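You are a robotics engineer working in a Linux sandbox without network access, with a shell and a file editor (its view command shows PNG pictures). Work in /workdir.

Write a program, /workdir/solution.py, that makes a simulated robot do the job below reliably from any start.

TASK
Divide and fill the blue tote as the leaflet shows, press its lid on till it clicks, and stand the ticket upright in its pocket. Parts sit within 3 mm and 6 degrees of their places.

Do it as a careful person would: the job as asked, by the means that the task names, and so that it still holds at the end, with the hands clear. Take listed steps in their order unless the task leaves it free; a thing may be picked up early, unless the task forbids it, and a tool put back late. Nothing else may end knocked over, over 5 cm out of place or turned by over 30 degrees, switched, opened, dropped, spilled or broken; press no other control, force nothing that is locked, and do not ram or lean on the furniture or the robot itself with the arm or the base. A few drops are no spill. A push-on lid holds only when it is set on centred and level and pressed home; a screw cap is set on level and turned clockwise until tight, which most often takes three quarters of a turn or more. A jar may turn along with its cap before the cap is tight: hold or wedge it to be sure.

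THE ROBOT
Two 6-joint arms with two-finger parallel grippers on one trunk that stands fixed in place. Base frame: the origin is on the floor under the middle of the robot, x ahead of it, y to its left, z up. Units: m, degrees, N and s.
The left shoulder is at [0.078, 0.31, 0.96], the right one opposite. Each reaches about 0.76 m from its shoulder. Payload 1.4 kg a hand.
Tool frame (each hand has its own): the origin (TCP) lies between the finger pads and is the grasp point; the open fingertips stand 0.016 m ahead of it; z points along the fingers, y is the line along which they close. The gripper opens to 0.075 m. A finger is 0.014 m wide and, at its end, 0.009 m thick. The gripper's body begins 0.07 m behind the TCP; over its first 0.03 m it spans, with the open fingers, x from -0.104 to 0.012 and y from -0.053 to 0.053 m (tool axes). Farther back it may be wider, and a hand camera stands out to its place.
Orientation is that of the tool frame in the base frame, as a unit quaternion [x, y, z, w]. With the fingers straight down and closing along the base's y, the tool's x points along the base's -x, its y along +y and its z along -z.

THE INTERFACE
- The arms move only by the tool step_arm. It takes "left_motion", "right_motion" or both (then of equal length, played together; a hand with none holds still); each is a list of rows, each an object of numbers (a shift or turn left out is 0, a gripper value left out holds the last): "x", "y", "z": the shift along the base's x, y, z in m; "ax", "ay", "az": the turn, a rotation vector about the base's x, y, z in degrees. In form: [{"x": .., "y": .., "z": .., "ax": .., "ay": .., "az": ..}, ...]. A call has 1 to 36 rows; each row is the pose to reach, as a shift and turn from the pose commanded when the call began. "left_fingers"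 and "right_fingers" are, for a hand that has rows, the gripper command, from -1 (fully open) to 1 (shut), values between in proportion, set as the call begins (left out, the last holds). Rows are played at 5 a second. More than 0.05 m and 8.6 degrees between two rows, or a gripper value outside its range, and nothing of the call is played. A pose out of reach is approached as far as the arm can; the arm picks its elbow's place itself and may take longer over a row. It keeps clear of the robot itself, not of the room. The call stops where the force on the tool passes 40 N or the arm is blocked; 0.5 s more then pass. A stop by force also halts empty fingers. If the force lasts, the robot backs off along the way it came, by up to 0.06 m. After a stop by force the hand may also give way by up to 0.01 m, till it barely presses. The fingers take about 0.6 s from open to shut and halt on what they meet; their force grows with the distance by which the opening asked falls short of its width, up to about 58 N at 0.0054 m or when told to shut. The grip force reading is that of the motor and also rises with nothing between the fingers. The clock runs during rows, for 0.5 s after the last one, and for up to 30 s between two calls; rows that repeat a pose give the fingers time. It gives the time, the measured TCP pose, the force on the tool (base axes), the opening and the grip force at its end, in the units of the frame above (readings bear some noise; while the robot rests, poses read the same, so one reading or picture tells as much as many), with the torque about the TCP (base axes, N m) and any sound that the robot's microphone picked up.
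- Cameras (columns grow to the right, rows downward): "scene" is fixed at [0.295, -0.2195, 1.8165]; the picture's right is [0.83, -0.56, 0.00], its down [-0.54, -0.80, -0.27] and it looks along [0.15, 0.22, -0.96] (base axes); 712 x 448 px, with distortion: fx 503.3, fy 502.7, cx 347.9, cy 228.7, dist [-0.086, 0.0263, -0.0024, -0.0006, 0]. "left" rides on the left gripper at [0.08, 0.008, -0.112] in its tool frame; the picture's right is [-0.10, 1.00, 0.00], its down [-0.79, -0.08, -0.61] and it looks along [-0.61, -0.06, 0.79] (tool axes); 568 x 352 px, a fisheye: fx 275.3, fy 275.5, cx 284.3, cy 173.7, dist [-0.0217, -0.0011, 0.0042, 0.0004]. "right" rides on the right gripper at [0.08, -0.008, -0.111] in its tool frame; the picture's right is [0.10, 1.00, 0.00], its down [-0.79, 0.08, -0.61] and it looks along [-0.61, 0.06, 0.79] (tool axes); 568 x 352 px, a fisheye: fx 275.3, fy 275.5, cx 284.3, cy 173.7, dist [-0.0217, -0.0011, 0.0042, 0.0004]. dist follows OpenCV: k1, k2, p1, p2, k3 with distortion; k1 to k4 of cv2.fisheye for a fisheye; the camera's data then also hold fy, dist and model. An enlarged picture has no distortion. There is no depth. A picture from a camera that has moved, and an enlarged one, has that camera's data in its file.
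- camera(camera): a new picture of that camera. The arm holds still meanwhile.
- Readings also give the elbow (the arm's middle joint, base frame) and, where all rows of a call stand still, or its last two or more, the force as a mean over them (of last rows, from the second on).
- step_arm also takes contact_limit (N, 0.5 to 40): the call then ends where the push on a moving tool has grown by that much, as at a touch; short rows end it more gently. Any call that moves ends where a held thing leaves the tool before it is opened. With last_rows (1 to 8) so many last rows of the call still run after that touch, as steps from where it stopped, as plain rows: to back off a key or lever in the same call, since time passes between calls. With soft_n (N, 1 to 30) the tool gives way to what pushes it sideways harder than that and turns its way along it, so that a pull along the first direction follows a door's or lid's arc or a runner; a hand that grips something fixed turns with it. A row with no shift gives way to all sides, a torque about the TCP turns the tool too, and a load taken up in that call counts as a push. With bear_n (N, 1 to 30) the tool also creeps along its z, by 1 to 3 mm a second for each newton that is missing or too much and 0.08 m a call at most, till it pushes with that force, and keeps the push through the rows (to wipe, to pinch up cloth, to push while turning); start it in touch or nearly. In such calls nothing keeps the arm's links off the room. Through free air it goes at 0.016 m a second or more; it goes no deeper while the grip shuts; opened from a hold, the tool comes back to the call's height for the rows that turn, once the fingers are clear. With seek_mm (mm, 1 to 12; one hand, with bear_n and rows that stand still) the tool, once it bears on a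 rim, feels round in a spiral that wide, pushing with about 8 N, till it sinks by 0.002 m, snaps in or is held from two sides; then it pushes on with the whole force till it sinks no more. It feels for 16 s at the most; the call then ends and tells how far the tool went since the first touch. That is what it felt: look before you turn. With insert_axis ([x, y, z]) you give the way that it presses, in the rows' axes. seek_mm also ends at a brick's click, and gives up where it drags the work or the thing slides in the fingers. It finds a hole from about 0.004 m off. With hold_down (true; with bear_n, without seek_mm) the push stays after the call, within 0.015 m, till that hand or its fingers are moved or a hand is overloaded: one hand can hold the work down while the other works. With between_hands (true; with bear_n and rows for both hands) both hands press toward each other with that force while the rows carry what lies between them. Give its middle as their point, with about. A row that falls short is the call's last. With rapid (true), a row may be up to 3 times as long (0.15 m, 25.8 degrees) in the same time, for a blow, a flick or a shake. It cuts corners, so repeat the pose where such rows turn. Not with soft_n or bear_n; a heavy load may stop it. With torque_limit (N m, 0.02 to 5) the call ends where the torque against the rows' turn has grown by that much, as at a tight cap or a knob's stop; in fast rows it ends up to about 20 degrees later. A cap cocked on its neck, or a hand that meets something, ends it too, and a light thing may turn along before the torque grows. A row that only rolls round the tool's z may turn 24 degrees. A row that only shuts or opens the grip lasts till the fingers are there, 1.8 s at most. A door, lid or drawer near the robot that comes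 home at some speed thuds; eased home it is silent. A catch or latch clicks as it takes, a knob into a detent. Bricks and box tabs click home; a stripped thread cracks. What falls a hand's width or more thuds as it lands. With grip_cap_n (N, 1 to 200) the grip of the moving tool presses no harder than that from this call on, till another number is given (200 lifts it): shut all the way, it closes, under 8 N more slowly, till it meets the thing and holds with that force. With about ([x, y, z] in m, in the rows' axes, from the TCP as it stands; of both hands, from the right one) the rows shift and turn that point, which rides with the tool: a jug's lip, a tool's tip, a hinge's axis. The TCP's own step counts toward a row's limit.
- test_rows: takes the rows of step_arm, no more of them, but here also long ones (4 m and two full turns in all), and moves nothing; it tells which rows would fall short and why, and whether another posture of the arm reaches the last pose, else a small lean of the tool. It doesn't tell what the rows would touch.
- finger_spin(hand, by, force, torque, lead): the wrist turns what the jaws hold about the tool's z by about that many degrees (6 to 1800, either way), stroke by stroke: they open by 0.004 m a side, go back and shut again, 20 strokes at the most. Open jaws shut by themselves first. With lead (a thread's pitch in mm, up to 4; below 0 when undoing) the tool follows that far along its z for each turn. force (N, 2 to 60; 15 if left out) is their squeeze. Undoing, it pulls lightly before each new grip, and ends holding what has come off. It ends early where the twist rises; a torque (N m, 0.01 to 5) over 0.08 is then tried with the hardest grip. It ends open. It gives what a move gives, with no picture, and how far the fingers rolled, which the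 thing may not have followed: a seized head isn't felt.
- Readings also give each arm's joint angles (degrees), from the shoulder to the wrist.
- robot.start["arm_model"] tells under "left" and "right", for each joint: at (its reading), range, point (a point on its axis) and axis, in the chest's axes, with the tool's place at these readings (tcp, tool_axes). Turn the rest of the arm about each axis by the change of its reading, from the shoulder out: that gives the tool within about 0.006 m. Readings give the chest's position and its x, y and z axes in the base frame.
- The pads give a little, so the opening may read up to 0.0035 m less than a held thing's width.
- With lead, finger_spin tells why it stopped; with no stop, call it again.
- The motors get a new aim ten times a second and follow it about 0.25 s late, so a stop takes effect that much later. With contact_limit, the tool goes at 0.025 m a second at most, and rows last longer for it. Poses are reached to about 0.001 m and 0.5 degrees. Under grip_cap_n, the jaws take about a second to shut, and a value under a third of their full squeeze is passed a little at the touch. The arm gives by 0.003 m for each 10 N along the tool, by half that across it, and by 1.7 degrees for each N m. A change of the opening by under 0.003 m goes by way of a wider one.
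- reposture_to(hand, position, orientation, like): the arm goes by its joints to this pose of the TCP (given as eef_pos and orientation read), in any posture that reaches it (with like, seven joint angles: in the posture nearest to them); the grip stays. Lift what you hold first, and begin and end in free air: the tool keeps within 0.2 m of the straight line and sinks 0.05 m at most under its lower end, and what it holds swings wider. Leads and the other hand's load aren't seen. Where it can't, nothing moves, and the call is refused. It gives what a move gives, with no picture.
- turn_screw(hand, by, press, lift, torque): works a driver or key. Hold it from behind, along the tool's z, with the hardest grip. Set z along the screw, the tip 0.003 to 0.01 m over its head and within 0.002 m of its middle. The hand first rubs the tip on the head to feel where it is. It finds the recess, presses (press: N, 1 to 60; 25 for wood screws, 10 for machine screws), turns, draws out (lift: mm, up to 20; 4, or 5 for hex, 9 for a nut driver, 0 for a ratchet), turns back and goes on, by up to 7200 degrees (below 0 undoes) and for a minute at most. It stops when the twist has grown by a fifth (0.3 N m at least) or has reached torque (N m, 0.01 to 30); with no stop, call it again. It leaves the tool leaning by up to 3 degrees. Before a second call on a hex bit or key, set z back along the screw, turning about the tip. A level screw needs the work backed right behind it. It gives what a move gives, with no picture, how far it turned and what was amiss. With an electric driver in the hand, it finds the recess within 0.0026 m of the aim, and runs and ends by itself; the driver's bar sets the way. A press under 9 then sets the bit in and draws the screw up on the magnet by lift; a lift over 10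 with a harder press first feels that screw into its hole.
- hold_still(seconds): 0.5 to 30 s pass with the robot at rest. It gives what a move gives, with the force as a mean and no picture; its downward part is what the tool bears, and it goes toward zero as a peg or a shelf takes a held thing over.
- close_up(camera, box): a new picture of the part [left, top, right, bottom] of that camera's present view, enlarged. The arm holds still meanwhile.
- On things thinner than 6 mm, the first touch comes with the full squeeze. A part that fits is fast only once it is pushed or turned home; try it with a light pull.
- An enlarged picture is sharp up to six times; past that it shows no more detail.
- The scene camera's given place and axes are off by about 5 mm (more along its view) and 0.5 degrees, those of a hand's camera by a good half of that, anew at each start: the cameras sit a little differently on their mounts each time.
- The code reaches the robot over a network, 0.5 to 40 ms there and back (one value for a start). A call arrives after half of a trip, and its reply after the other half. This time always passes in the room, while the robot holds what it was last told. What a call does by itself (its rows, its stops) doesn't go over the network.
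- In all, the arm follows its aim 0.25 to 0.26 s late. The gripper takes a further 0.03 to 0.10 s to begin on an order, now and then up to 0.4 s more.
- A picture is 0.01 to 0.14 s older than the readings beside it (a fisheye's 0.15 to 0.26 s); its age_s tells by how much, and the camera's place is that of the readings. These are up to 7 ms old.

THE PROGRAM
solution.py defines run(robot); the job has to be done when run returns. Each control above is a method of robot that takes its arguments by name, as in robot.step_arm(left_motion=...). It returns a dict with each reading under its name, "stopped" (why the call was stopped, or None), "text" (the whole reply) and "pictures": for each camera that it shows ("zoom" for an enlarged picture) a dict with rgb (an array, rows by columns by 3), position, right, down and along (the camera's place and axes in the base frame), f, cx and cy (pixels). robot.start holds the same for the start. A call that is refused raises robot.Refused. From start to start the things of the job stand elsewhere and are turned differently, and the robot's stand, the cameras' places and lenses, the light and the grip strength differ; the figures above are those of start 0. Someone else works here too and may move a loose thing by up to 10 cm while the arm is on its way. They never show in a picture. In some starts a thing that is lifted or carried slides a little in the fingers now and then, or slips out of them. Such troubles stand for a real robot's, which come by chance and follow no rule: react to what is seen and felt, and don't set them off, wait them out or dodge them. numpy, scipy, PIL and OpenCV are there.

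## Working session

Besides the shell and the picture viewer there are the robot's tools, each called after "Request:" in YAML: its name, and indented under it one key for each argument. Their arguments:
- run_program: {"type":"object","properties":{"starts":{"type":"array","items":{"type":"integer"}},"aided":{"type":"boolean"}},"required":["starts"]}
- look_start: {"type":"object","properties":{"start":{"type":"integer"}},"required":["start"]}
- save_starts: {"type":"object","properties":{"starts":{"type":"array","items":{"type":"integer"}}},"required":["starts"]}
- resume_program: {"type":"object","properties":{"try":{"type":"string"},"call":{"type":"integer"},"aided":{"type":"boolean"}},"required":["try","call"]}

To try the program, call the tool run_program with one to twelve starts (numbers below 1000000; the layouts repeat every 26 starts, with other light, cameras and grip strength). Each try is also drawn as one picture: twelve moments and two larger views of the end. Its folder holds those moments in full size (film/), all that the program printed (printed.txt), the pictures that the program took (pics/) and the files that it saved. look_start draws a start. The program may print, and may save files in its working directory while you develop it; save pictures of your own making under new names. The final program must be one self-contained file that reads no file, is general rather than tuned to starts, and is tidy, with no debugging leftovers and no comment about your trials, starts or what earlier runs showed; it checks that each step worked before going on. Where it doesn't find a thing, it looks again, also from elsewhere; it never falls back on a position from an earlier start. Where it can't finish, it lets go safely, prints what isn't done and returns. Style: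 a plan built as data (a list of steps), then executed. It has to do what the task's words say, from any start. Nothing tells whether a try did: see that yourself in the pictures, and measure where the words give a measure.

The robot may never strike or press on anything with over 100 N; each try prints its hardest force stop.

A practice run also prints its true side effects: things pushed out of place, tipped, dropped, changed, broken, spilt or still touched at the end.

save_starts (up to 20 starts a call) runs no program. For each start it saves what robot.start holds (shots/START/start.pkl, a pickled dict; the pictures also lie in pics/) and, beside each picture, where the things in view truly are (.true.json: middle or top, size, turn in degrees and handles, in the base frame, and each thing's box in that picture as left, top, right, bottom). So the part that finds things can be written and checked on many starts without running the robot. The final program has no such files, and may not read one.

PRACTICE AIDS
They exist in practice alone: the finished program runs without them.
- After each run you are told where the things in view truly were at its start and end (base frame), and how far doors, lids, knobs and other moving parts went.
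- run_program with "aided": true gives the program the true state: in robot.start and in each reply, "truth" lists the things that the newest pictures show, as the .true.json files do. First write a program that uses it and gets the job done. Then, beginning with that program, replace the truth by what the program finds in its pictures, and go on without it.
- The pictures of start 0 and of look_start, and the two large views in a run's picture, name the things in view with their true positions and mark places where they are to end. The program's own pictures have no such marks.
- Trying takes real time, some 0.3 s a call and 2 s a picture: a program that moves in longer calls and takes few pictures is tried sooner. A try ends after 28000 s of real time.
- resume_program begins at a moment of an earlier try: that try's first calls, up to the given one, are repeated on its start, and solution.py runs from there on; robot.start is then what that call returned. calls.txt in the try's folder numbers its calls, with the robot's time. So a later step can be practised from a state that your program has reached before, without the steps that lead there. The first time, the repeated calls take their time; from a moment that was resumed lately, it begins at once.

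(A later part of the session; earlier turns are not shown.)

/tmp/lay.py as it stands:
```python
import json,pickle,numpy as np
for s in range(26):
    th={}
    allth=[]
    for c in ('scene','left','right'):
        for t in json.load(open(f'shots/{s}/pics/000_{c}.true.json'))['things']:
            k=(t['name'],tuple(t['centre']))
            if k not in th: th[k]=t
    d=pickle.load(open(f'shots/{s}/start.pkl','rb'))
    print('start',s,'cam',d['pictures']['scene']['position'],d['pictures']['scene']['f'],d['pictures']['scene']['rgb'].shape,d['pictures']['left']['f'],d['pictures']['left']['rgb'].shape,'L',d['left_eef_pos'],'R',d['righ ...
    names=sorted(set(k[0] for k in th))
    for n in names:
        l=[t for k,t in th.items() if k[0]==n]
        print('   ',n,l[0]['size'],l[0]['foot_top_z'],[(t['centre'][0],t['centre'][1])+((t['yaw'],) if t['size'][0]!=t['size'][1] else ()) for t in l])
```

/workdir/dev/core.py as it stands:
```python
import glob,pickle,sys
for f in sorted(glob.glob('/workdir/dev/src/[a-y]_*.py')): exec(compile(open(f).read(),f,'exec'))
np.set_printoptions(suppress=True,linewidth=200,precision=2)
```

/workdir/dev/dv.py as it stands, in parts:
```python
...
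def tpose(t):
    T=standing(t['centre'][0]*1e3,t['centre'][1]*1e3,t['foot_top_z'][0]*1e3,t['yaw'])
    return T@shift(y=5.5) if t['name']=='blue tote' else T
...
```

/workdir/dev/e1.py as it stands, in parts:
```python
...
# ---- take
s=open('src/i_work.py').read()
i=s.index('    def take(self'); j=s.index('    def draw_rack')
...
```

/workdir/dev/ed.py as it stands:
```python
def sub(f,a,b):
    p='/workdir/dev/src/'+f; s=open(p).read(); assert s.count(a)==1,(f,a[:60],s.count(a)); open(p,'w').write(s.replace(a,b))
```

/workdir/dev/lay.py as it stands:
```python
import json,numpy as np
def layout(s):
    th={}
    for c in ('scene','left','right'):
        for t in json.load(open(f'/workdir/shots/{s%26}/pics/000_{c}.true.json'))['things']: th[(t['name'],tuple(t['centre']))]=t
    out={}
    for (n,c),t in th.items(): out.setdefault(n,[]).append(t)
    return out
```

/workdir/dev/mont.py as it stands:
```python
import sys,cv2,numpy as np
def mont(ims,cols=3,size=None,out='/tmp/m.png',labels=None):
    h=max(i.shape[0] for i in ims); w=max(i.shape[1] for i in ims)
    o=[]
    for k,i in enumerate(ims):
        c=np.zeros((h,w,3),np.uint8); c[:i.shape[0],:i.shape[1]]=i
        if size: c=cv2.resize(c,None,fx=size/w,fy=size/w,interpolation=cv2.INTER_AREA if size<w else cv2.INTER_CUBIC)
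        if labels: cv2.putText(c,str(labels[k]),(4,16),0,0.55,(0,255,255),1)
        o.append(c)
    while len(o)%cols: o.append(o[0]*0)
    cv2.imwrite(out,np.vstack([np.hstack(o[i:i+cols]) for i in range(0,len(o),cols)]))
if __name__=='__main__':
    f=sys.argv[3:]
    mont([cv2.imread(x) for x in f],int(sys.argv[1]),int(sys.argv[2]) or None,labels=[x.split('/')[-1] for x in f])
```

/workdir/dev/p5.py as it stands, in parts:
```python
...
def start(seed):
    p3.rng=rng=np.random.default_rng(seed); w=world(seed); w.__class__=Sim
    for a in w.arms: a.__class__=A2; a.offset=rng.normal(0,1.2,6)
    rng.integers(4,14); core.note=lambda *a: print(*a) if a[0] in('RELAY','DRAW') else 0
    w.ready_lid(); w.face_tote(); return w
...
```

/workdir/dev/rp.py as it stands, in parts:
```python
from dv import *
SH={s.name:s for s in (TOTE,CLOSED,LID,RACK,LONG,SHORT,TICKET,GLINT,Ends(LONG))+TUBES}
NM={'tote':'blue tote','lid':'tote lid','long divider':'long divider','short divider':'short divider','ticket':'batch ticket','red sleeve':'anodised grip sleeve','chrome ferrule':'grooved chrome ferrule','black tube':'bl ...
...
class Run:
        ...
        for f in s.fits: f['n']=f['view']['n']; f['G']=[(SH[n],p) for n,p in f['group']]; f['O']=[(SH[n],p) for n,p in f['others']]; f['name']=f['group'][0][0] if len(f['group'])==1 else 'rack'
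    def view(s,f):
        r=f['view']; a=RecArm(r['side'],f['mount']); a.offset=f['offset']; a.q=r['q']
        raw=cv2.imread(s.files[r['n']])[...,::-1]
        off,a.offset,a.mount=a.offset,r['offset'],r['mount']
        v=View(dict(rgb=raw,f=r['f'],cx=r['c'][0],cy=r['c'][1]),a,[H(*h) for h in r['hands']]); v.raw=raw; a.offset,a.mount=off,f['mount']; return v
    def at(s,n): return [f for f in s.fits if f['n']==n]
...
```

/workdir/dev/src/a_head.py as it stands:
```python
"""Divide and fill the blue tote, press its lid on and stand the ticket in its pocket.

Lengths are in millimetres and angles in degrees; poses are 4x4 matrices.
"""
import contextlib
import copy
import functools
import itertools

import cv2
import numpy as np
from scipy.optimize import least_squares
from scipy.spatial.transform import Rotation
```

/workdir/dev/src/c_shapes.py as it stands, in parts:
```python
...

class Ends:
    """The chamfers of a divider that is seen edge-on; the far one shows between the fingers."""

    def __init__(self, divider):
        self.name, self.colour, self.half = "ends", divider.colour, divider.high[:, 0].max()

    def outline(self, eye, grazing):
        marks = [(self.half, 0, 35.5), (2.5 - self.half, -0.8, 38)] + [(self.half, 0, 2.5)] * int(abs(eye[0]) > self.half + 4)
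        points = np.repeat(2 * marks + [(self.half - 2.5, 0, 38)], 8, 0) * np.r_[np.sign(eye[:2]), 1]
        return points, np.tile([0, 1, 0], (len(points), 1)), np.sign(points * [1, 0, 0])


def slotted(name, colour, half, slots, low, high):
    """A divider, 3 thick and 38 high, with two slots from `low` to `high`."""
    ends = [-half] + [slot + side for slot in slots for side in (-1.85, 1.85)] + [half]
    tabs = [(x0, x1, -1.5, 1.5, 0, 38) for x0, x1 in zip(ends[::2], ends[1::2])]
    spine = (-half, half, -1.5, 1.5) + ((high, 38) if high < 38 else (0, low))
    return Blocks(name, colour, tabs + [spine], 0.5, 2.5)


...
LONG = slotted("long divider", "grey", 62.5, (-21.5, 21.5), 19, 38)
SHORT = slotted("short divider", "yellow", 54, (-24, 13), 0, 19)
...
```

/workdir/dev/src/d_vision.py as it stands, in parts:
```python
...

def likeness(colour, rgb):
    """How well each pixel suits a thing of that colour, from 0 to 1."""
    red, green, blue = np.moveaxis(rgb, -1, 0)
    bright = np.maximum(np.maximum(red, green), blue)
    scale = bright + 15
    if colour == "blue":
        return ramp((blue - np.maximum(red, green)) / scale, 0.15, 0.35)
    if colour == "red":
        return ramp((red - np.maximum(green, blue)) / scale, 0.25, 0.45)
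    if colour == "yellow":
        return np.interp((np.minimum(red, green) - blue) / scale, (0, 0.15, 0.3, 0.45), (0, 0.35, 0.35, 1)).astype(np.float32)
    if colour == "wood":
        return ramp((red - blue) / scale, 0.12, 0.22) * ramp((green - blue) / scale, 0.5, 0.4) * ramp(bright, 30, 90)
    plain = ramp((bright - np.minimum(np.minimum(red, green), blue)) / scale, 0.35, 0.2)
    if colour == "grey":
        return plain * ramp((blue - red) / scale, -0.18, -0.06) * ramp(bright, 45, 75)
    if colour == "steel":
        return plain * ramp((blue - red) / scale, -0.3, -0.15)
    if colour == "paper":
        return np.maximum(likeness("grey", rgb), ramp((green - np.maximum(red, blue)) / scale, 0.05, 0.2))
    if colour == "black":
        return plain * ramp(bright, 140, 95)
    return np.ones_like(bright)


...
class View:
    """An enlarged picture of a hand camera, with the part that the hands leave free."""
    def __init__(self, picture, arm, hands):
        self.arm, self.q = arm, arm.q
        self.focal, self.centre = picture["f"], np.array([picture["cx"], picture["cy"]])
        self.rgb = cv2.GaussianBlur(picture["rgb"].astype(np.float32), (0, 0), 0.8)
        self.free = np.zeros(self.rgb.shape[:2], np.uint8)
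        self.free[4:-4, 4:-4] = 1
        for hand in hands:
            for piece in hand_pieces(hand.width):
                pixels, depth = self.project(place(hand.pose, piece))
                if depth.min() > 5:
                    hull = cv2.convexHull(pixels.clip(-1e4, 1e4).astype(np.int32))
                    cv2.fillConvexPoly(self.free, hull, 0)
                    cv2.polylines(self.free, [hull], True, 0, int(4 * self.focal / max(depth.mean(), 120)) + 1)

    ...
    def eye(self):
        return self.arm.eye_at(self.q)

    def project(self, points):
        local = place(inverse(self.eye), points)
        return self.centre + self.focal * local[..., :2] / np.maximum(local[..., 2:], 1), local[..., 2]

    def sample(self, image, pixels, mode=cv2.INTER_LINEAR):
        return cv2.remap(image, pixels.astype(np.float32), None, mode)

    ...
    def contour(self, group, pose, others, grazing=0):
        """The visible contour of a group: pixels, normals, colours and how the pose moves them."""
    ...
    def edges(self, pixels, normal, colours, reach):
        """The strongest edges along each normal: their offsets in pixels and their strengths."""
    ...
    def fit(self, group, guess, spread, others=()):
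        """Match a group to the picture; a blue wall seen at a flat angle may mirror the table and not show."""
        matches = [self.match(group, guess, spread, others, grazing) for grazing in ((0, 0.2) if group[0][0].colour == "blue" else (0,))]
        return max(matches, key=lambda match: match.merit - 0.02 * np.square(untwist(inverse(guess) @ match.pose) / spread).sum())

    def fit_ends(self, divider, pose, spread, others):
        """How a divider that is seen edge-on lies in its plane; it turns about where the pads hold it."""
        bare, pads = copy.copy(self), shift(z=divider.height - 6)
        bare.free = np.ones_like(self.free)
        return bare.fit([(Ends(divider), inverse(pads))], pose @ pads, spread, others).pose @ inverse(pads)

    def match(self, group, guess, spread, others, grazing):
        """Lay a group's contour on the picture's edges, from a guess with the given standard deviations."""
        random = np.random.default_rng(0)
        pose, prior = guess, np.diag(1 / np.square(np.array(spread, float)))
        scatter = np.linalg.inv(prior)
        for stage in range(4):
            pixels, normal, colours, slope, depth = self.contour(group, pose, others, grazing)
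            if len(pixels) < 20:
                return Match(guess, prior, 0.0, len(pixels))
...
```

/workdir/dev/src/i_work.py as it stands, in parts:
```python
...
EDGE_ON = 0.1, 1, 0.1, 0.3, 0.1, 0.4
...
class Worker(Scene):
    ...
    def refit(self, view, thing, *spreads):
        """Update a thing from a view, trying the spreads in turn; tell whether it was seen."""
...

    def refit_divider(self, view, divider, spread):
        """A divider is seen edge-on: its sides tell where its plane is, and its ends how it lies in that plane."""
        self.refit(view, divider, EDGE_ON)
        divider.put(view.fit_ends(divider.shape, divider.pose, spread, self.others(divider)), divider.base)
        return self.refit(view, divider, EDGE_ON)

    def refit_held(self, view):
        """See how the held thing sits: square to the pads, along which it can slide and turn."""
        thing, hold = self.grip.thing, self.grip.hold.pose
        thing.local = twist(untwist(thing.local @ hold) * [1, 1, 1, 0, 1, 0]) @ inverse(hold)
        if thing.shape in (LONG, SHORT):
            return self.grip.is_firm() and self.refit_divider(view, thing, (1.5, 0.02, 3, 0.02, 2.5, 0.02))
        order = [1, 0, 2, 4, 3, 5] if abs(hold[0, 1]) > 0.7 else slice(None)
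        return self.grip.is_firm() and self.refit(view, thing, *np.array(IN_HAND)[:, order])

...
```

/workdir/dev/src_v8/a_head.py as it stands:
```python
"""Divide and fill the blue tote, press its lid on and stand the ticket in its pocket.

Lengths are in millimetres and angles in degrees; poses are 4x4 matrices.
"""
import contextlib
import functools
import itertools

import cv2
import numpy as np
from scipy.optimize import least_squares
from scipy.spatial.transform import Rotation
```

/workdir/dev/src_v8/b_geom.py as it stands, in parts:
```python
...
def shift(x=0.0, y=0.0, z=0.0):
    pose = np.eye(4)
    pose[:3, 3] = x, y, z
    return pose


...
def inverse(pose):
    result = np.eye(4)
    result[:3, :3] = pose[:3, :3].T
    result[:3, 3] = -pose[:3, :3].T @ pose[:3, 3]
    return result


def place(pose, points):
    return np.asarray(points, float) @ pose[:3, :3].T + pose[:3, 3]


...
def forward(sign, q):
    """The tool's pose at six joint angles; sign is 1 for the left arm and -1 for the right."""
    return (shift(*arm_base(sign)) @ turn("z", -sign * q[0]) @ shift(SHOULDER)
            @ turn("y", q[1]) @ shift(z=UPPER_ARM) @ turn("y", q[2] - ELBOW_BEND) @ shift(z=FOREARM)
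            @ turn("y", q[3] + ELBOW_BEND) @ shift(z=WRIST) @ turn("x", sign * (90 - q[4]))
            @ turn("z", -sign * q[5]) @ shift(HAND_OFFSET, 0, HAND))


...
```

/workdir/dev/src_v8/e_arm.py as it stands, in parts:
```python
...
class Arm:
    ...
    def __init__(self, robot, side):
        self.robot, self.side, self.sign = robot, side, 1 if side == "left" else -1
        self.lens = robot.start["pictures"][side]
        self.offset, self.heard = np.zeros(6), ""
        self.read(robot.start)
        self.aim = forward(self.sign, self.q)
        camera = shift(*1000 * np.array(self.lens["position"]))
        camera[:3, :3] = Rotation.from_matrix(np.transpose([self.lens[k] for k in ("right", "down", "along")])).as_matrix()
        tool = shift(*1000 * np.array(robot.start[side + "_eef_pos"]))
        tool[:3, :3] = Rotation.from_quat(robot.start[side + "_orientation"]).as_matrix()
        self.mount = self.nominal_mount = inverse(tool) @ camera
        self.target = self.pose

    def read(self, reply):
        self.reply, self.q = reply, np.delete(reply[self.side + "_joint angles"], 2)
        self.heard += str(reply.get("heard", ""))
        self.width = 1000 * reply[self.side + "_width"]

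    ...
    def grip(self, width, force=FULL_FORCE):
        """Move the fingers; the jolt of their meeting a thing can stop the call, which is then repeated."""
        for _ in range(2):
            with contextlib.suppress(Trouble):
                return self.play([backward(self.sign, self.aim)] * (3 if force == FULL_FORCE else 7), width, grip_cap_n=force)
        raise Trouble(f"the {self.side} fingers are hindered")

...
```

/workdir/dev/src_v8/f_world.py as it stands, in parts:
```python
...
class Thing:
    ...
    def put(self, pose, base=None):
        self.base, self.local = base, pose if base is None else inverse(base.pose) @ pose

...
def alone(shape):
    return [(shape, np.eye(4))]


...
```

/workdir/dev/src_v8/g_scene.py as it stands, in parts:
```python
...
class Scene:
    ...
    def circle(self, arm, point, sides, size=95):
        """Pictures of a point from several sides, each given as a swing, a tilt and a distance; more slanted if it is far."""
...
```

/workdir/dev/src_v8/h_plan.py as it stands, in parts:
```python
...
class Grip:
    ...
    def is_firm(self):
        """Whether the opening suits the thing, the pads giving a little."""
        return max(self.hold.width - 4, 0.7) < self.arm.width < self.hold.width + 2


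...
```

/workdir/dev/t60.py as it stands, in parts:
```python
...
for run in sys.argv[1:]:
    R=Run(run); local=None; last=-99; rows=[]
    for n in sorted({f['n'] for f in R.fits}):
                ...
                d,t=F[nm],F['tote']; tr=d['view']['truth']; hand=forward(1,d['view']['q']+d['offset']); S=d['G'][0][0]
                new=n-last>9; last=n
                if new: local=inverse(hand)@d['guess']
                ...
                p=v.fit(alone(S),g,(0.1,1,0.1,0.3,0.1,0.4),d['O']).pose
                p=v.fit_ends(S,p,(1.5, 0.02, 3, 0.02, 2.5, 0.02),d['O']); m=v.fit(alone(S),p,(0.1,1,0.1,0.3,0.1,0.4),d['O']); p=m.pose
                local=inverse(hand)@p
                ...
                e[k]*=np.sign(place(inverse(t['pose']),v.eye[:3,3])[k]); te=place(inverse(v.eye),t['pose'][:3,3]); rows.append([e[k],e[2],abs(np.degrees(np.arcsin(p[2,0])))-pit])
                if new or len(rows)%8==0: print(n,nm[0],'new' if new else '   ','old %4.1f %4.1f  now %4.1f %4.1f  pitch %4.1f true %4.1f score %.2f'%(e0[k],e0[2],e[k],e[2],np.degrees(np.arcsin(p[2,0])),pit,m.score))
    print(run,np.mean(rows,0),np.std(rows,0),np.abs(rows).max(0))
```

View /tmp/m.png

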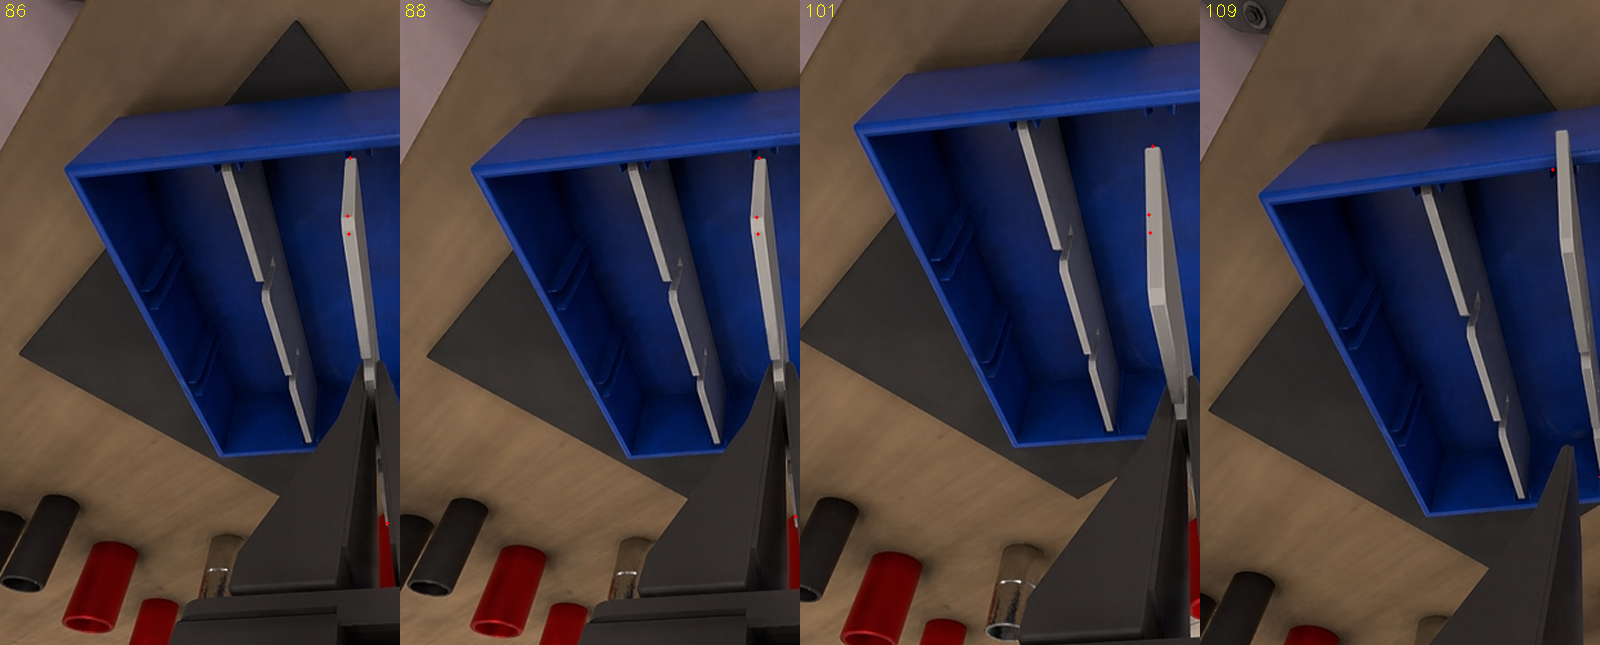

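```bash
cd /workdir/dev; cat > a11.py <<'E'
from rp import *
import sys
for run in sorted(glob.glob('/workdir/runs/03[78]*')):
    R=Run(run.split('/')[-1]); f=[f for f in R.fits if f['name']=='long divider' and f['spread'][1] in (1,2) and f['view']['hands'][0][0]<4][0]
    v=R.view(f); p=f['pose']; eye=place(inverse(p),v.eye[:3,3]); e,s=np.sign(eye[:2]); hand=f['view']['hands'][0][1]
    def col(P): return v.sample(v.rgb,v.project(P)[0][None])[0].mean(0)
    cs=[col(place(p,[[e*x,0,38] for x in range(30,55)])),col(place(p,[[e*62.5,0,z] for z in range(8,30)])),col(place(p,[[-e*x,-s*.8,38] for x in range(45,57)])),col(place(hand,[[6,y,z] for y in(-10,10) for z in range(-50,-30)]))]
    print(run[-12:],*['%s %.2f |'%(c.round().astype(int),(c[2]-c[0])/(c.max()+15)) for c in cs],'b/r %.2f'%(cs[3][2]/cs[3][0]))
E
python3 a11.py
```

```text
037_start130 [128 125 116] -0.09 | [133 129 119] -0.10 | [113 107  97] -0.12 | [44 41 39] -0.10 | b/r 0.87
037_start136 [142 143 149] 0.04 | [130 130 136] 0.04 | [100  96  97] -0.02 | [49 47 50] 0.01 | b/r 1.01
038_start106 [159 167 173] 0.07 | [148 153 158] 0.06 | [103 104 104] 0.01 | [54 54 56] 0.04 | b/r 1.05
038_start130 [129 126 116] -0.09 | [132 128 118] -0.09 | [110 105  94] -0.13 | [44 41 39] -0.10 | b/r 0.87
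038_start136 [143 143 150] 0.04 | [131 130 137] 0.03 | [106 100  98] -0.07 | [49 47 49] 0.01 | b/r 1.02
/038_start15 [161 169 173] 0.06 | [148 153 155] 0.04 | [112 114 113] 0.00 | [53 53 54] 0.02 | b/r 1.02
/038_start16 [139 132 127] -0.08 | [125 117 113] -0.09 | [91 83 78] -0.12 | [46 41 39] -0.11 | b/r 0.86
/038_start17 [123 124 123] 0.00 | [111 110 109] -0.01 | [85 84 82] -0.03 | [40 38 38] -0.03 | b/r 0.96
```

```bash
cd /workdir/dev; cat > a12.py <<'E'
from rp import *
import sys
R=Run(sys.argv[1]); ims=[]; ns=list(map(int,sys.argv[2:]))
for n in ns:
    F=R.at(n); v=R.view(F[0]); v.free[:]=1
    d=[f for f in F if 'divider' in f['name']][-1]; S=d['G'][0][0]
    px,no,col,_,_=v.contour([(Ends(S),np.eye(4))],d['pose'],d['O']); off,st=v.edges(px,no,col,25)
    print(n,[(off[k,:3].round(1).tolist(),st[k,:3].round(2).tolist()) for k in (0,8,16,len(px)-1)])
    c=px[8].astype(int); raw=np.pad(v.raw,((0,100),(0,0),(0,0)))
    im=cv2.resize(raw[c[1]-50:c[1]+30,c[0]-20:c[0]+20,::-1],None,fx=7,fy=7,interpolation=cv2.INTER_CUBIC); cv2.circle(im,tuple(((px[8]-c+[20,50]+.5)*7).astype(int)),3,(0,255,0),-1); ims.append(im)
mont(ims,len(ns),labels=ns)
E
python3 a12.py 038_start16 58 82 86 88 96
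```

```text
58 [([0.0, 23.7, -10.4], [0.49000000953674316, 0.3400000035762787, 0.33000001311302185]), ([-22.2, -15.3, -7.2], [0.11999999731779099, 0.10000000149011612, 0.07999999821186066]), ([-0.1, -19.6, -22.2], [0.9300000071525574, 0.1599999964237213, 0.1599999964237213]), ([13.0, 2.6, 7.3], [0.49000000953674316, 0.33000001311302185, 0.07999999821186066])]
82 [([-0.0, -11.9, 23.9], [0.44999998807907104, 0.38999998569488525, 0.30000001192092896]), ([-12.9, -20.1, -7.8], [0.12999999523162842, 0.09000000357627869, 0.05000000074505806]), ([0.0, -24.3, -11.9], [0.9300000071525574, 0.11999999731779099, 0.10000000149011612]), ([14.9, 3.0, 8.7], [0.44999998807907104, 0.38999998569488525, 0.09000000357627869])]
86 [([-0.0, -10.6, 25.3], [0.49000000953674316, 0.3499999940395355, 0.3499999940395355]), ([-7.7, -23.5, -9.8], [0.11999999731779099, 0.10000000149011612, 0.09000000357627869]), ([0.0, -25.1, -20.9], [0.9300000071525574, 0.1899999976158142, 0.1599999964237213]), ([13.2, 2.7, 8.1], [0.49000000953674316, 0.3499999940395355, 0.09000000357627869])]
88 [([0.1, 24.3, -10.6], [0.4699999988079071, 0.36000001430511475, 0.3400000035762787]), ([-3.2, -8.3, -15.9], [0.10999999940395355, 0.10999999940395355, 0.09000000357627869]), ([-0.0, -22.2, -17.3], [0.9300000071525574, 0.15000000596046448, 0.11999999731779099]), ([13.0, 2.4, 24.7], [0.4699999988079071, 0.3400000035762787, 0.09000000357627869])]
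96 [([0.0, -11.0, 23.4], [0.44999998807907104, 0.36000001430511475, 0.36000001430511475]), ([-19.5, -6.6, -11.4], [0.09000000357627869, 0.07999999821186066, 0.07000000029802322]), ([-0.0, -22.3, -11.2], [0.9300000071525574, 0.15000000596046448, 0.07999999821186066]), ([13.2, 2.2, 24.3], [0.44999998807907104, 0.36000001430511475, 0.05999999865889549])]
```

View /tmp/m.png

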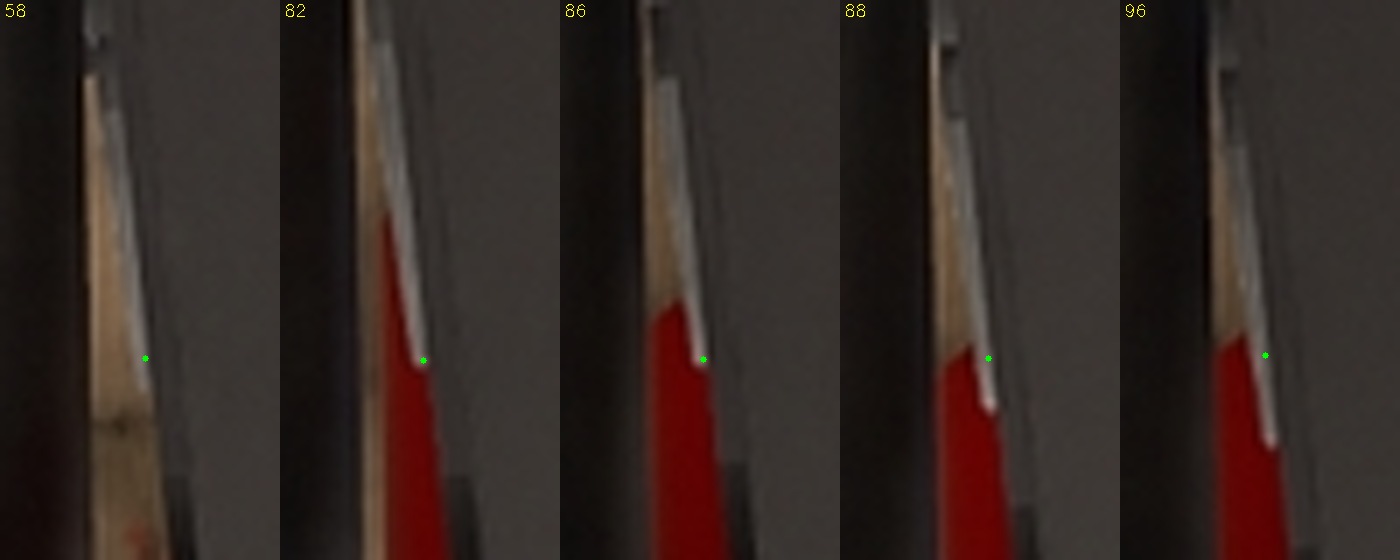

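```bash
cd /workdir/dev; cat > a13.py <<'E'
from dv import *
rows=[];ims=[]
for d in sorted(glob.glob('/workdir/shots/*/start.pkl')):
    s=pickle.load(open(d,'rb'))
    for side in 'left','right':
        rgb=s['pictures'][side]['rgb'].astype(np.float32)
        body=np.median(rgb[325:350,240:330].reshape(-1,3),0); bm=rgb[325:350,240:330].reshape(-1,3).mean(0)
        w=likeness('wood',rgb[60:230,150:420])>0.5; wood=np.median(rgb[60:230,150:420][w],0) if w.sum()>500 else np.full(3,np.nan)
        rows.append([bm[1],bm[2]/bm[0],bm[1]/bm[0],wood[2]/wood[0],wood[1]/wood[0],wood[0]])
        if len(ims)<6: im=rgb.astype(np.uint8)[...,::-1].copy(); cv2.rectangle(im,(240,325),(330,350),(0,255,0),1); ims.append(im)
r=np.array(rows); r=r[~np.isnan(r[:,3])]; print(len(r)); print(np.percentile(r,[0,5,50,95,100],axis=0)); print(np.corrcoef(r[:,1],r[:,3])[0,1],np.std(r[:,3]),np.std(r[:,3]/r[:,1])*r[:,1].mean())
mont(ims,3,500)
E
python3 a13.py
```

```text
52
[[ 25.63   0.68   0.81   0.47   0.71  83.  ]
 [ 28.98   0.84   0.91   0.55   0.78  92.78]
 [ 39.95   0.97   0.99   0.64   0.83 113.  ]
 [ 53.61   1.16   1.07   0.73   0.89 152.1 ]
 [ 60.82   1.22   1.11   0.78   0.92 163.  ]]
0.9898464157479588 0.057837166 0.012849004
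```

View /tmp/m.png

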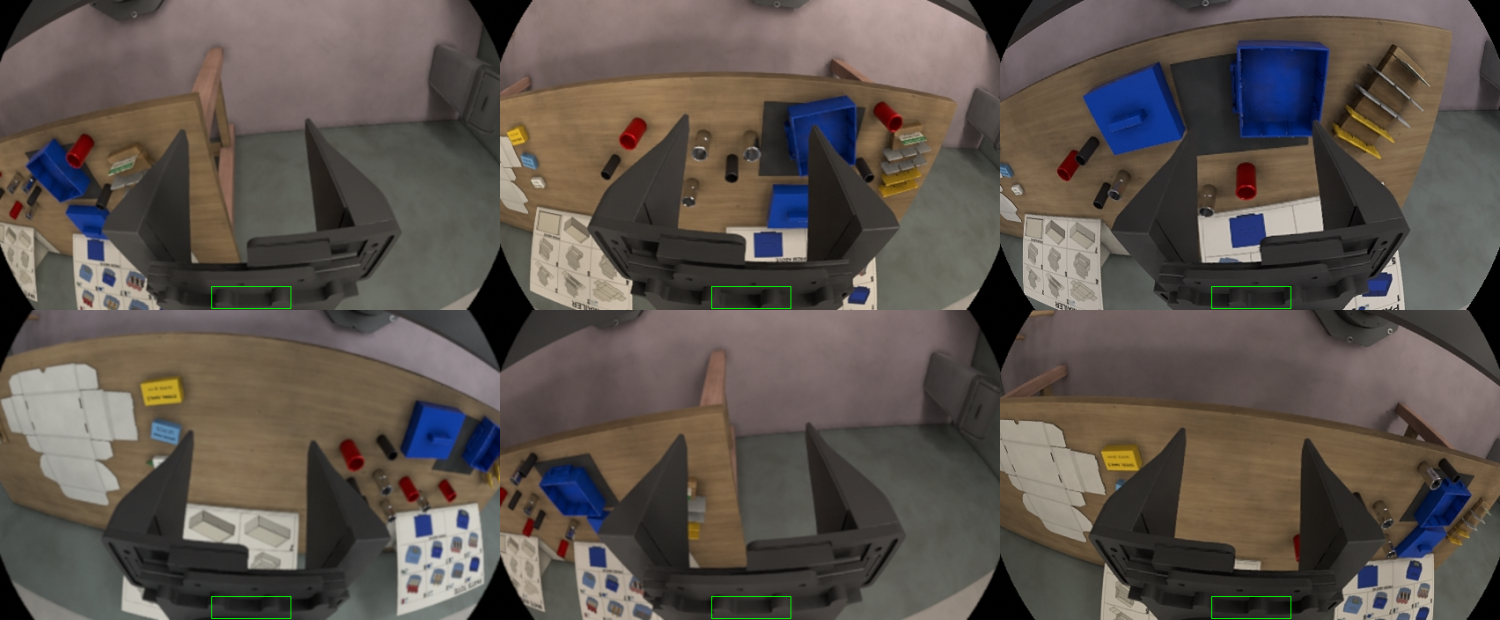

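```bash
cd /workdir/dev; cat >> a13.py <<'E'
x,y=np.log(r[:,0]),np.log(r[:,5]*r[:,4]); print(np.polyfit(x,y,1),np.corrcoef(x,y)[0,1],y.std(),(y-np.polyval(np.polyfit(x,y,1),x)).std())
E
python3 a13.py | tail -1; grep -n "class RecArm" -A12 dv.py; ls ../runs/038_start16/pics | head -5; ls ../shots | wc -l
```

```text
[0.64 2.18] 0.7388313779465835 0.15327092 0.10328778497897873
34:class RecArm:
35-    def __init__(s,side,mount): s.side=side; s.sign=1 if side=='left' else -1; s.mount=s.nominal_mount=mount; s.offset=np.zeros(6)
36-    def eye_at(s,q): return forward(s.sign,q+s.offset)@s.mount
37-    @property
38-    def pose(s): return forward(s.sign,s.q+s.offset)
39-def recviews(run):
40-    log=pickle.load(open(f'/workdir/runs/{run}/log.pkl','rb')); A={}; V=[]
41-    for r in log:
42-        a=A.setdefault(r['side'],RecArm(r['side'],r['mount'])); a.q=r['q']; a.width=r['width']; p=dict(r['pic']); p['rgb']=cv2.imdecode(p['rgb'],1)
43-        v=View(p,a,[a]); v.raw=p['rgb']; v.tag=r['tag']; v.rec=r; V.append(v)
44-    return A,V
000_left.json
000_left.png
000_right.json
000_right.png
000_scene.json
26
```

```bash
cd /workdir/dev; python3 - <<'E'
from ed import sub
sub('e_arm.py','''        self.offset, self.heard = np.zeros(6), ""
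''','''        self.offset, self.heard, self.gain = np.zeros(6), "", white_balance(self.lens["rgb"])
''')
sub('d_vision.py','''def likeness(colour''','''def white_balance(rgb):
    """A hand camera's gain for each colour, from the grey body of the gripper at the bottom of its picture."""
    body = rgb[-27:-2, 240:330].mean((0, 1))
    return np.float32(np.sqrt(40 * body.mean()) * np.array([1.02, 1, 0.98]) / body)


def likeness(colour''')
sub('d_vision.py','cv2.GaussianBlur(picture["rgb"].astype(np.float32), (0, 0), 0.8)','cv2.GaussianBlur(np.minimum(picture["rgb"] * arm.gain, 255 * arm.gain.min()), (0, 0), 0.8)')
sub('c_shapes.py','''    """The chamfers of a divider that is seen edge-on; the far one shows between the fingers."""''','''    """The edges of the chamfers at the near end of a divider that is seen edge-on."""''')
sub('c_shapes.py','''        marks = [(self.half, 0, 35.5), (2.5 - self.half, -0.8, 38)] + [(self.half, 0, 2.5)] * int(abs(eye[0]) > self.half + 4)
        points = np.repeat(2 * marks + [(self.half - 2.5, 0, 38)], 8, 0) * np.r_[np.sign(eye[:2]), 1]
''','''        marks = [(self.half - 2, 0, 38), (self.half, 0, 36), (self.half, 0, 2)]
        points = np.repeat(marks, (10, 20, 20 * (abs(eye[0]) > self.half + 4)), 0) * [np.sign(eye[0]), 1, 1]
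''')
s=open('src/d_vision.py').read(); a=s.index('    def fit_ends'); b=s.index('    def match(self')
s=s[:a]+'''    def fit_ends(self, divider, pose):
        """How a held divider lies in its plane; it may have turned about the pads."""
        pads = shift(z=divider.height - 6)
        near, far = (self.fit([(Ends(divider), inverse(pads))], pose @ pads, (along, 0.02, 0.1, 0.02, pitch, 0.02))
                     for along, pitch in ((1.5, 2.5), (2, 10)))
        return (far if far.score > near.score + 0.15 else near).pose @ inverse(pads)

'''+s[b:]; open('src/d_vision.py','w').write(s)
sub('a_head.py','import copy\n','')
s=open('src/i_work.py').read(); a=s.index('    def refit_divider'); b=s.index('    def refit_held')
open('src/i_work.py','w').write(s[:a]+s[b:])
sub('i_work.py','''        if thing.shape in (LONG, SHORT):
            return self.grip.is_firm() and self.refit_divider(view, thing, (1.5, 0.02, 3, 0.02, 2.5, 0.02))
''','''        if thing.shape in (LONG, SHORT) and self.grip.is_firm():
            self.refit(view, thing, EDGE_ON)
            thing.put(view.fit_ends(thing.shape, thing.pose), thing.base)
            return self.refit(view, thing, EDGE_ON)
''')
import re
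s=open('rp.py').read()
s=s.replace("a.offset=f['offset']; a.q=r['q']\n","a.offset=f['offset']; a.q=r['q']; a.gain=s.gain(r['side'])\n").replace("    def view(s,f):","    WB=True\n    def gain(s,side): return white_balance(cv2.imread(s.dir+'/pics/000_%s.png'%side)[...,::-1]) if s.WB else np.ones(3,np.float32)\n    def view(s,f):")
open('rp.py','w').write(s)
E
sed -i "s/p=v.fit_ends(S,p,(1.5, 0.02, 3, 0.02, 2.5, 0.02),d\['O'\]);/p=v.fit_ends(S,p);/; s/new=n-last>9/new=n-last>9 or nm!=lastnm; lastnm=nm/; s/last=-99; rows/last=-99; lastnm=0; rows/" t60.py; sed -i 's/if new or len(rows)%8==0/if new or abs(e[k])>1.9 or abs(rows[-1][2])>1.4/' t60.py;  python3 t60.py 037_start130 038_start16 038_start15 038_start17 038_start106 038_start130 038_start136 | cut -c1-110
```

```text
80 l new old -0.6  1.0  now  0.8  1.2  pitch  0.3 true -0.0 score 0.89
104 l new old -0.5  0.8  now  0.7  1.0  pitch -0.0 true  0.5 score 0.91
126 s new old  0.2  5.8  now  1.6  6.0  pitch -4.5 true  5.8 score 0.97
128 s     old -1.4  5.6  now  2.9  6.0  pitch -3.7 true  4.8 score 0.97
130 s     old -0.8  6.4  now  2.0  6.7  pitch -3.3 true  4.8 score 0.98
147 s new old -0.9  0.9  now  0.6  0.7  pitch -0.7 true  1.1 score 0.93
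037_start130 [ 1.07  2.39 -0.49] [0.67 1.8  0.51] [2.92 6.74 1.44]
56 l new old  0.4  0.6  now  0.0  0.6  pitch -0.2 true -0.0 score 0.94
101 l     old -6.1 -6.1  now -4.6  1.4  pitch -7.8 true 15.6 score 0.64
103 l     old -6.3 -5.4  now -4.1  1.3  pitch -9.0 true 15.6 score 0.66
109 l     old -8.2 -20.0  now -5.3 47.1  pitch -7.6 true 19.3 score 0.51
118 s new old -0.5  0.5  now  0.0  0.5  pitch  0.2 true -0.0 score 0.84
038_start16 [ 0.07  2.69 -0.36] [ 1.23 11.4   2.1 ] [ 5.26 71.9  11.61]
58 l new old -0.2 -0.3  now -0.2 -0.3  pitch  0.2 true -0.0 score 0.94
80 l new old -1.3 -0.2  now  0.9 -0.2  pitch  0.5 true  0.9 score 0.93
98 l     old -1.0 -0.0  now  5.6 60.0  pitch -1.7 true  0.0 score 0.44
109 s new old  0.9  0.6  now  0.5  0.6  pitch -1.0 true  0.5 score 0.78
130 s new old  1.0  0.9  now  1.3  0.9  pitch -0.6 true  0.5 score 0.76
138 s     old  0.1 -0.0  now  5.2 59.6  pitch  1.4 true  0.0 score 0.43
038_start15 [ 0.93 12.98  0.16] [ 1.65 25.15  0.56] [ 5.59 65.12  1.65]
62 l new old -1.4  1.7  now  0.3  1.7  pitch  0.3 true  0.5 score 0.94
73 l     old  0.6 -0.0  now  5.4 61.4  pitch -1.1 true  0.0 score 0.44
84 l new old  0.9  0.6  now  0.9  0.6  pitch  0.2 true  0.5 score 0.93
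99 l     old  0.6 -0.0  now  5.3 60.5  pitch -2.1 true  0.0 score 0.50
113 s new old -0.6  3.4  now  1.4  3.4  pitch -0.2 true  0.5 score 0.77
117 s     old -0.6  6.5  now  3.2  8.3  pitch -1.6 true  2.7 score 0.79
119 s     old -1.6  2.1  now  3.9  8.1  pitch  1.7 true -0.0 score 0.82
121 s     old -1.6  2.7  now  3.8  8.4  pitch  1.4 true -0.0 score 0.87
127 s     old -0.1  0.0  now  3.3 62.1  pitch  1.2 true  0.0 score 0.46
140 s new old -0.7  0.2  now  0.1  0.2  pitch -0.6 true -0.0 score 0.80
150 s     old -0.7  0.0  now -2.1 58.5  pitch  1.5 true  0.0 score 0.58
038_start17 [ 1.38 13.42  0.43] [ 1.94 23.05  0.78] [ 5.39 62.07  2.1 ]
58 l new old -1.1  1.2  now  0.4  1.3  pitch  1.7 true  1.4 score 0.93
88 l new old -0.8 -0.0  now  0.3 -0.0  pitch  0.9 true  0.9 score 0.95
111 s new old  2.0  0.1  now  1.3  0.1  pitch -1.4 true  1.1 score 0.81
138 s new old  2.6  0.3  now  0.6  0.3  pitch -1.4 true  0.5 score 0.80
148 s     old  1.0 -0.0  now  9.3 59.1  pitch 16.8 true  0.0 score 0.46
038_start106 [ 0.76 11.78  1.04] [ 1.93 24.12  3.46] [ 9.29 67.03 16.8 ]
80 l new old -0.1  0.9  now  0.0  0.9  pitch  1.0 true  0.5 score 0.89
87 l     old -1.2 -0.0  now  5.5 61.5  pitch -2.1 true  0.0 score 0.47
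96 l     old -0.1  2.6  now  2.5  3.2  pitch -0.7 true  1.8 score 0.92
105 l     old -1.2 -0.0  now  6.0 63.0  pitch -1.7 true  0.0 score 0.47
115 s new old -0.3  0.7  now -0.1  0.7  pitch -1.2 true  1.1 score 0.96
129 s     old  0.5 -0.0  now -1.4 57.9  pitch -3.1 true  0.0 score 0.34
140 s new old -0.2 -0.2  now -0.1 -0.2  pitch -0.6 true  0.5 score 0.95
166 s     old  0.5  0.0  now -1.6 65.0  pitch -1.5 true  0.0 score 0.20
038_start130 [ 0.61 11.76  0.43] [ 1.84 23.67  0.92] [ 6.03 64.97  3.12]
57 l new old  0.7  3.8  now  1.6  3.8  pitch  0.8 true  0.5 score 0.94
84 l new old  0.5  0.2  now  1.0  0.2  pitch  1.2 true  1.4 score 0.93
96 l     old  0.1 -0.0  now  5.2 59.7  pitch -1.2 true  0.0 score 0.42
106 s new old  1.4  0.2  now  0.4  0.2  pitch -0.0 true -0.0 score 0.94
038_start136 [ 1.   15.86  0.29] [ 1.33 26.05  0.48] [ 5.24 64.9   1.23]
```

```bash
cd /workdir/dev; python3 - <<'E'
from ed import sub
s=open('src/c_shapes.py').read(); a=s.index('class Ends'); b=s.index('def slotted')
open('src/c_shapes.py','w').write(s[:a]+'''class Ends:
    """The chamfers of a divider that is seen edge-on: those at its near end and, if `both`, that at its far end."""

    def __init__(self, divider, both):
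        self.name, self.colour, self.half, self.both = "ends", divider.colour, divider.high[:, 0].max(), both

    def outline(self, eye, grazing):
        marks = (self.half - 2, 0, 38), (self.half, 0, 36), (self.half, 0, 2), (2 - self.half, -1, 38)
        points = np.repeat(marks, (8, 16, 16 * (abs(eye[0]) > self.half + 4), 24 * self.both), 0) * np.r_[np.sign(eye[:2]), 1]
        return points, np.tile([0, 1, 0], (len(points), 1)), np.sign(points * [1, 0, 0])


'''+s[b:])
s=open('src/d_vision.py').read(); a=s.index('    def fit_ends'); b=s.index('    def match(self')
s=s[:a]+'''    def fit_ends(self, divider, pose):
        """How a held divider lies in its plane. It may have turned about the pads, or slid down.

        Only its far end shows a slide; that is a thin strip between the fingers, which is widened first.
        """
        wide, pads = copy.copy(self), shift(z=divider.height - 6)
        beside = np.stack([np.roll(self.rgb, step, 1) for step in (0, -1, 1, -2, 2)])
        best = (likeness(divider.colour, beside) * beside[..., 1]).argmax(0)
        wide.rgb, wide.free = np.take_along_axis(beside, best[None, ..., None], 0)[0], np.ones_like(self.free)
        for both, pitch, least in (True, 2.5, 0.8), (False, 2.5, 0.7), (True, 10, 0.8), (False, 10, 0.7), (False, 2.5, 0):
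            match = wide.fit([(Ends(divider, both), inverse(pads))], pose @ pads, (1.5, 0.02, 3 * both + 0.1, 0.02, pitch, 0.02))
            if match.score >= least:
                return match.pose @ inverse(pads)

'''+s[b:]; open('src/d_vision.py','w').write(s)
sub('a_head.py','import contextlib\n','import contextlib\nimport copy\n')
E
sed -i 's/Ends(LONG)/Ends(LONG,1)/' rp.py
cat > t60.py <<'E'
from rp import *
import sys
LOG=[]; _f=View.fit
def fit(s,g,*a):
    m=_f(s,g,*a)
    if g[0][0].name=='ends': LOG.append('%s%.2f'%('FN'[not g[0][0].both],m.score))
    return m
View.fit=fit
for run in sys.argv[1:]:
    R=Run(run); local=None; last=-99; lastnm=0; rows=[]; full=0
    for n in sorted({f['n'] for f in R.fits}):
        F={}
        for f in R.at(n): F.setdefault(f['name'],f)
        for nm in 'long divider','short divider':
            if nm in F and 'tote' in F and F[nm]['spread'][1] in(1,2) and F[nm]['view']['hands'][0][0]<4:
                d,t=F[nm],F['tote']; tr=d['view']['truth']; hand=forward(1,d['view']['q']+d['offset']); S=d['G'][0][0]
                new=n-last>9 or nm!=lastnm; lastnm=nm; last=n
                if new: local=inverse(hand)@d['guess']
                v=R.view(d); g=hand@local; LOG.clear()
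                p=v.fit(alone(S),g,EDGE_ON,d['O']).pose
                p=v.fit_ends(S,p); m=v.fit(alone(S),p,EDGE_ON,d['O']); p=m.pose
                local=inverse(hand)@p; full+=LOG[-1][0]=='F'
                T=tpose([x for x in tr if x['name']=='blue tote'][0]); D=max([x for x in tr if x['name']==nm],key=lambda x:x['centre'][2])
                c=place(inverse(T),np.array(D['centre'])*1e3); rel=inverse(t['pose'])@p; k=0 if nm[0]=='l' else 1
                e=place(rel,[0,0,19])-c; e[k]*=np.sign(place(inverse(t['pose']),v.eye[:3,3])[k])
                pit=np.degrees(np.arcsin(((D['foot_top_z'][1]-D['foot_top_z'][0])*1e3-38)/(2*S.high[:,0].max())))
                rows.append([e[k],e[2],abs(np.degrees(np.arcsin(p[2,0])))-pit])
                if len(LOG)>1 or abs(e[k])>2 or abs(e[2])>2.5 or abs(rows[-1][2])>1.4: print(' ',n,nm[0],'now %4.1f %4.1f  pitch %4.1f true %4.1f score %.2f'%(e[k],e[2],np.degrees(np.arcsin(p[2,0])),pit,m.score),*LOG)
    print(run,full,len(rows),np.median(rows,0),np.std(rows,0))
E
python3 t60.py 037_start130 038_start16 038_start15 038_start17 038_start106 038_start130 038_start136 | cut -c1-110 | head -70
```

```text
  156 s now -2.2 -4.6  pitch -4.2 true  2.7 score 0.95 F0.86
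  158 s now -4.2 -8.1  pitch -5.6 true  3.2 score 0.95 F0.88
  160 s now -4.5 -8.9  pitch -5.8 true  2.7 score 0.95 F0.86
  162 s now -3.8 -7.8  pitch -5.3 true  3.2 score 0.95 F0.88
037_start130 19 19 [0.36 0.4  0.06] [1.75 3.32 1.04]
  101 l now -5.0  0.4  pitch  5.6 true 15.8 score 0.66 F0.45 N0.50 F0.36 N0.26 N0.50
  103 l now -4.5  0.4  pitch  8.3 true 15.8 score 0.65 F0.57 N0.48 F0.41 N0.54 N0.48
  145 s now  0.9  1.0  pitch  0.9 true  0.5 score 0.79 F0.80 N0.84
  154 s now  1.1  0.4  pitch  0.7 true -0.0 score 0.83 F0.79 N0.88
  161 s now  1.1  0.6  pitch  0.4 true -0.0 score 0.80 F0.76 N0.81
  179 s now  0.8  0.6  pitch -1.1 true  1.1 score 0.82 F0.77 N0.80
  188 s now -0.4 -1.0  pitch -0.6 true -0.0 score 0.80 F0.75 N0.91
  197 s now  0.1  0.4  pitch  0.6 true  0.5 score 0.79 F0.70 N0.86
  202 s now -0.1  0.6  pitch  0.1 true  0.5 score 0.82 F0.74 N0.84
  213 s now  0.4  0.8  pitch -0.1 true  0.5 score 0.80 F0.74 N0.82
  215 s now  0.2  0.9  pitch  0.5 true -0.0 score 0.81 F0.78 N0.81
  222 s now  0.2  0.5  pitch -0.4 true  1.1 score 0.81 F0.76 N0.92
  224 s now  0.3  0.9  pitch  1.0 true  1.1 score 0.78 F0.69 N0.82
  229 s now  0.9  0.2  pitch  0.2 true -0.0 score 0.80 F0.79 N0.90
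  231 s now  0.4  0.2  pitch  1.9 true  1.6 score 0.78 F0.67 N0.83
038_start16 37 52 [0.26 0.46 0.11] [1.12 0.56 1.76]
038_start15 15 15 [ 0.41 -0.34 -0.22] [0.59 0.68 0.31]
038_start17 17 17 [0.58 0.72 0.17] [0.46 0.42 0.28]
  62 l now  1.3  3.4  pitch  0.9 true  0.5 score 0.95 F1.00
038_start106 18 18 [0.51 0.33 0.33] [0.48 0.99 0.38]
  140 s now -0.0 -0.2  pitch -0.6 true  0.5 score 0.95 F0.76 N0.85
038_start130 17 18 [-0.01  0.09  0.08] [0.5  0.48 0.27]
038_start136 13 13 [ 0.55  0.03 -0.25] [0.21 0.43 0.25]
```

```bash
cd /workdir/dev; cat > a12.py <<'E'
from rp import *
import sys
ims=[];L=[]
for run,ns in (('037_start130',(151,156,158)),('038_start106',(60,62)),('038_start16',(197,))):
  R=Run(run)
  for n in ns:
    F=R.at(n); v=R.view(F[0]); d=[f for f in F if 'divider' in f['name']][-1]; S=d['G'][0][0]; v.free[:]=1
    px=v.contour([(Ends(S,1),np.eye(4))],d['pose'],())[0]
    c=px[-1].astype(int); raw=np.pad(v.raw,((0,100),(0,0),(0,0)))
    im=cv2.resize(raw[c[1]-50:c[1]+30,c[0]-18:c[0]+18,::-1],None,fx=7,fy=7,interpolation=cv2.INTER_CUBIC); cv2.circle(im,tuple(((px[-1]-c+[18,50]+.5)*7).astype(int)),3,(0,255,0),-1); ims.append(im); L.append(n)
mont(ims,6,labels=L)
E
python3 a12.py
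```

```text
(no output)
```

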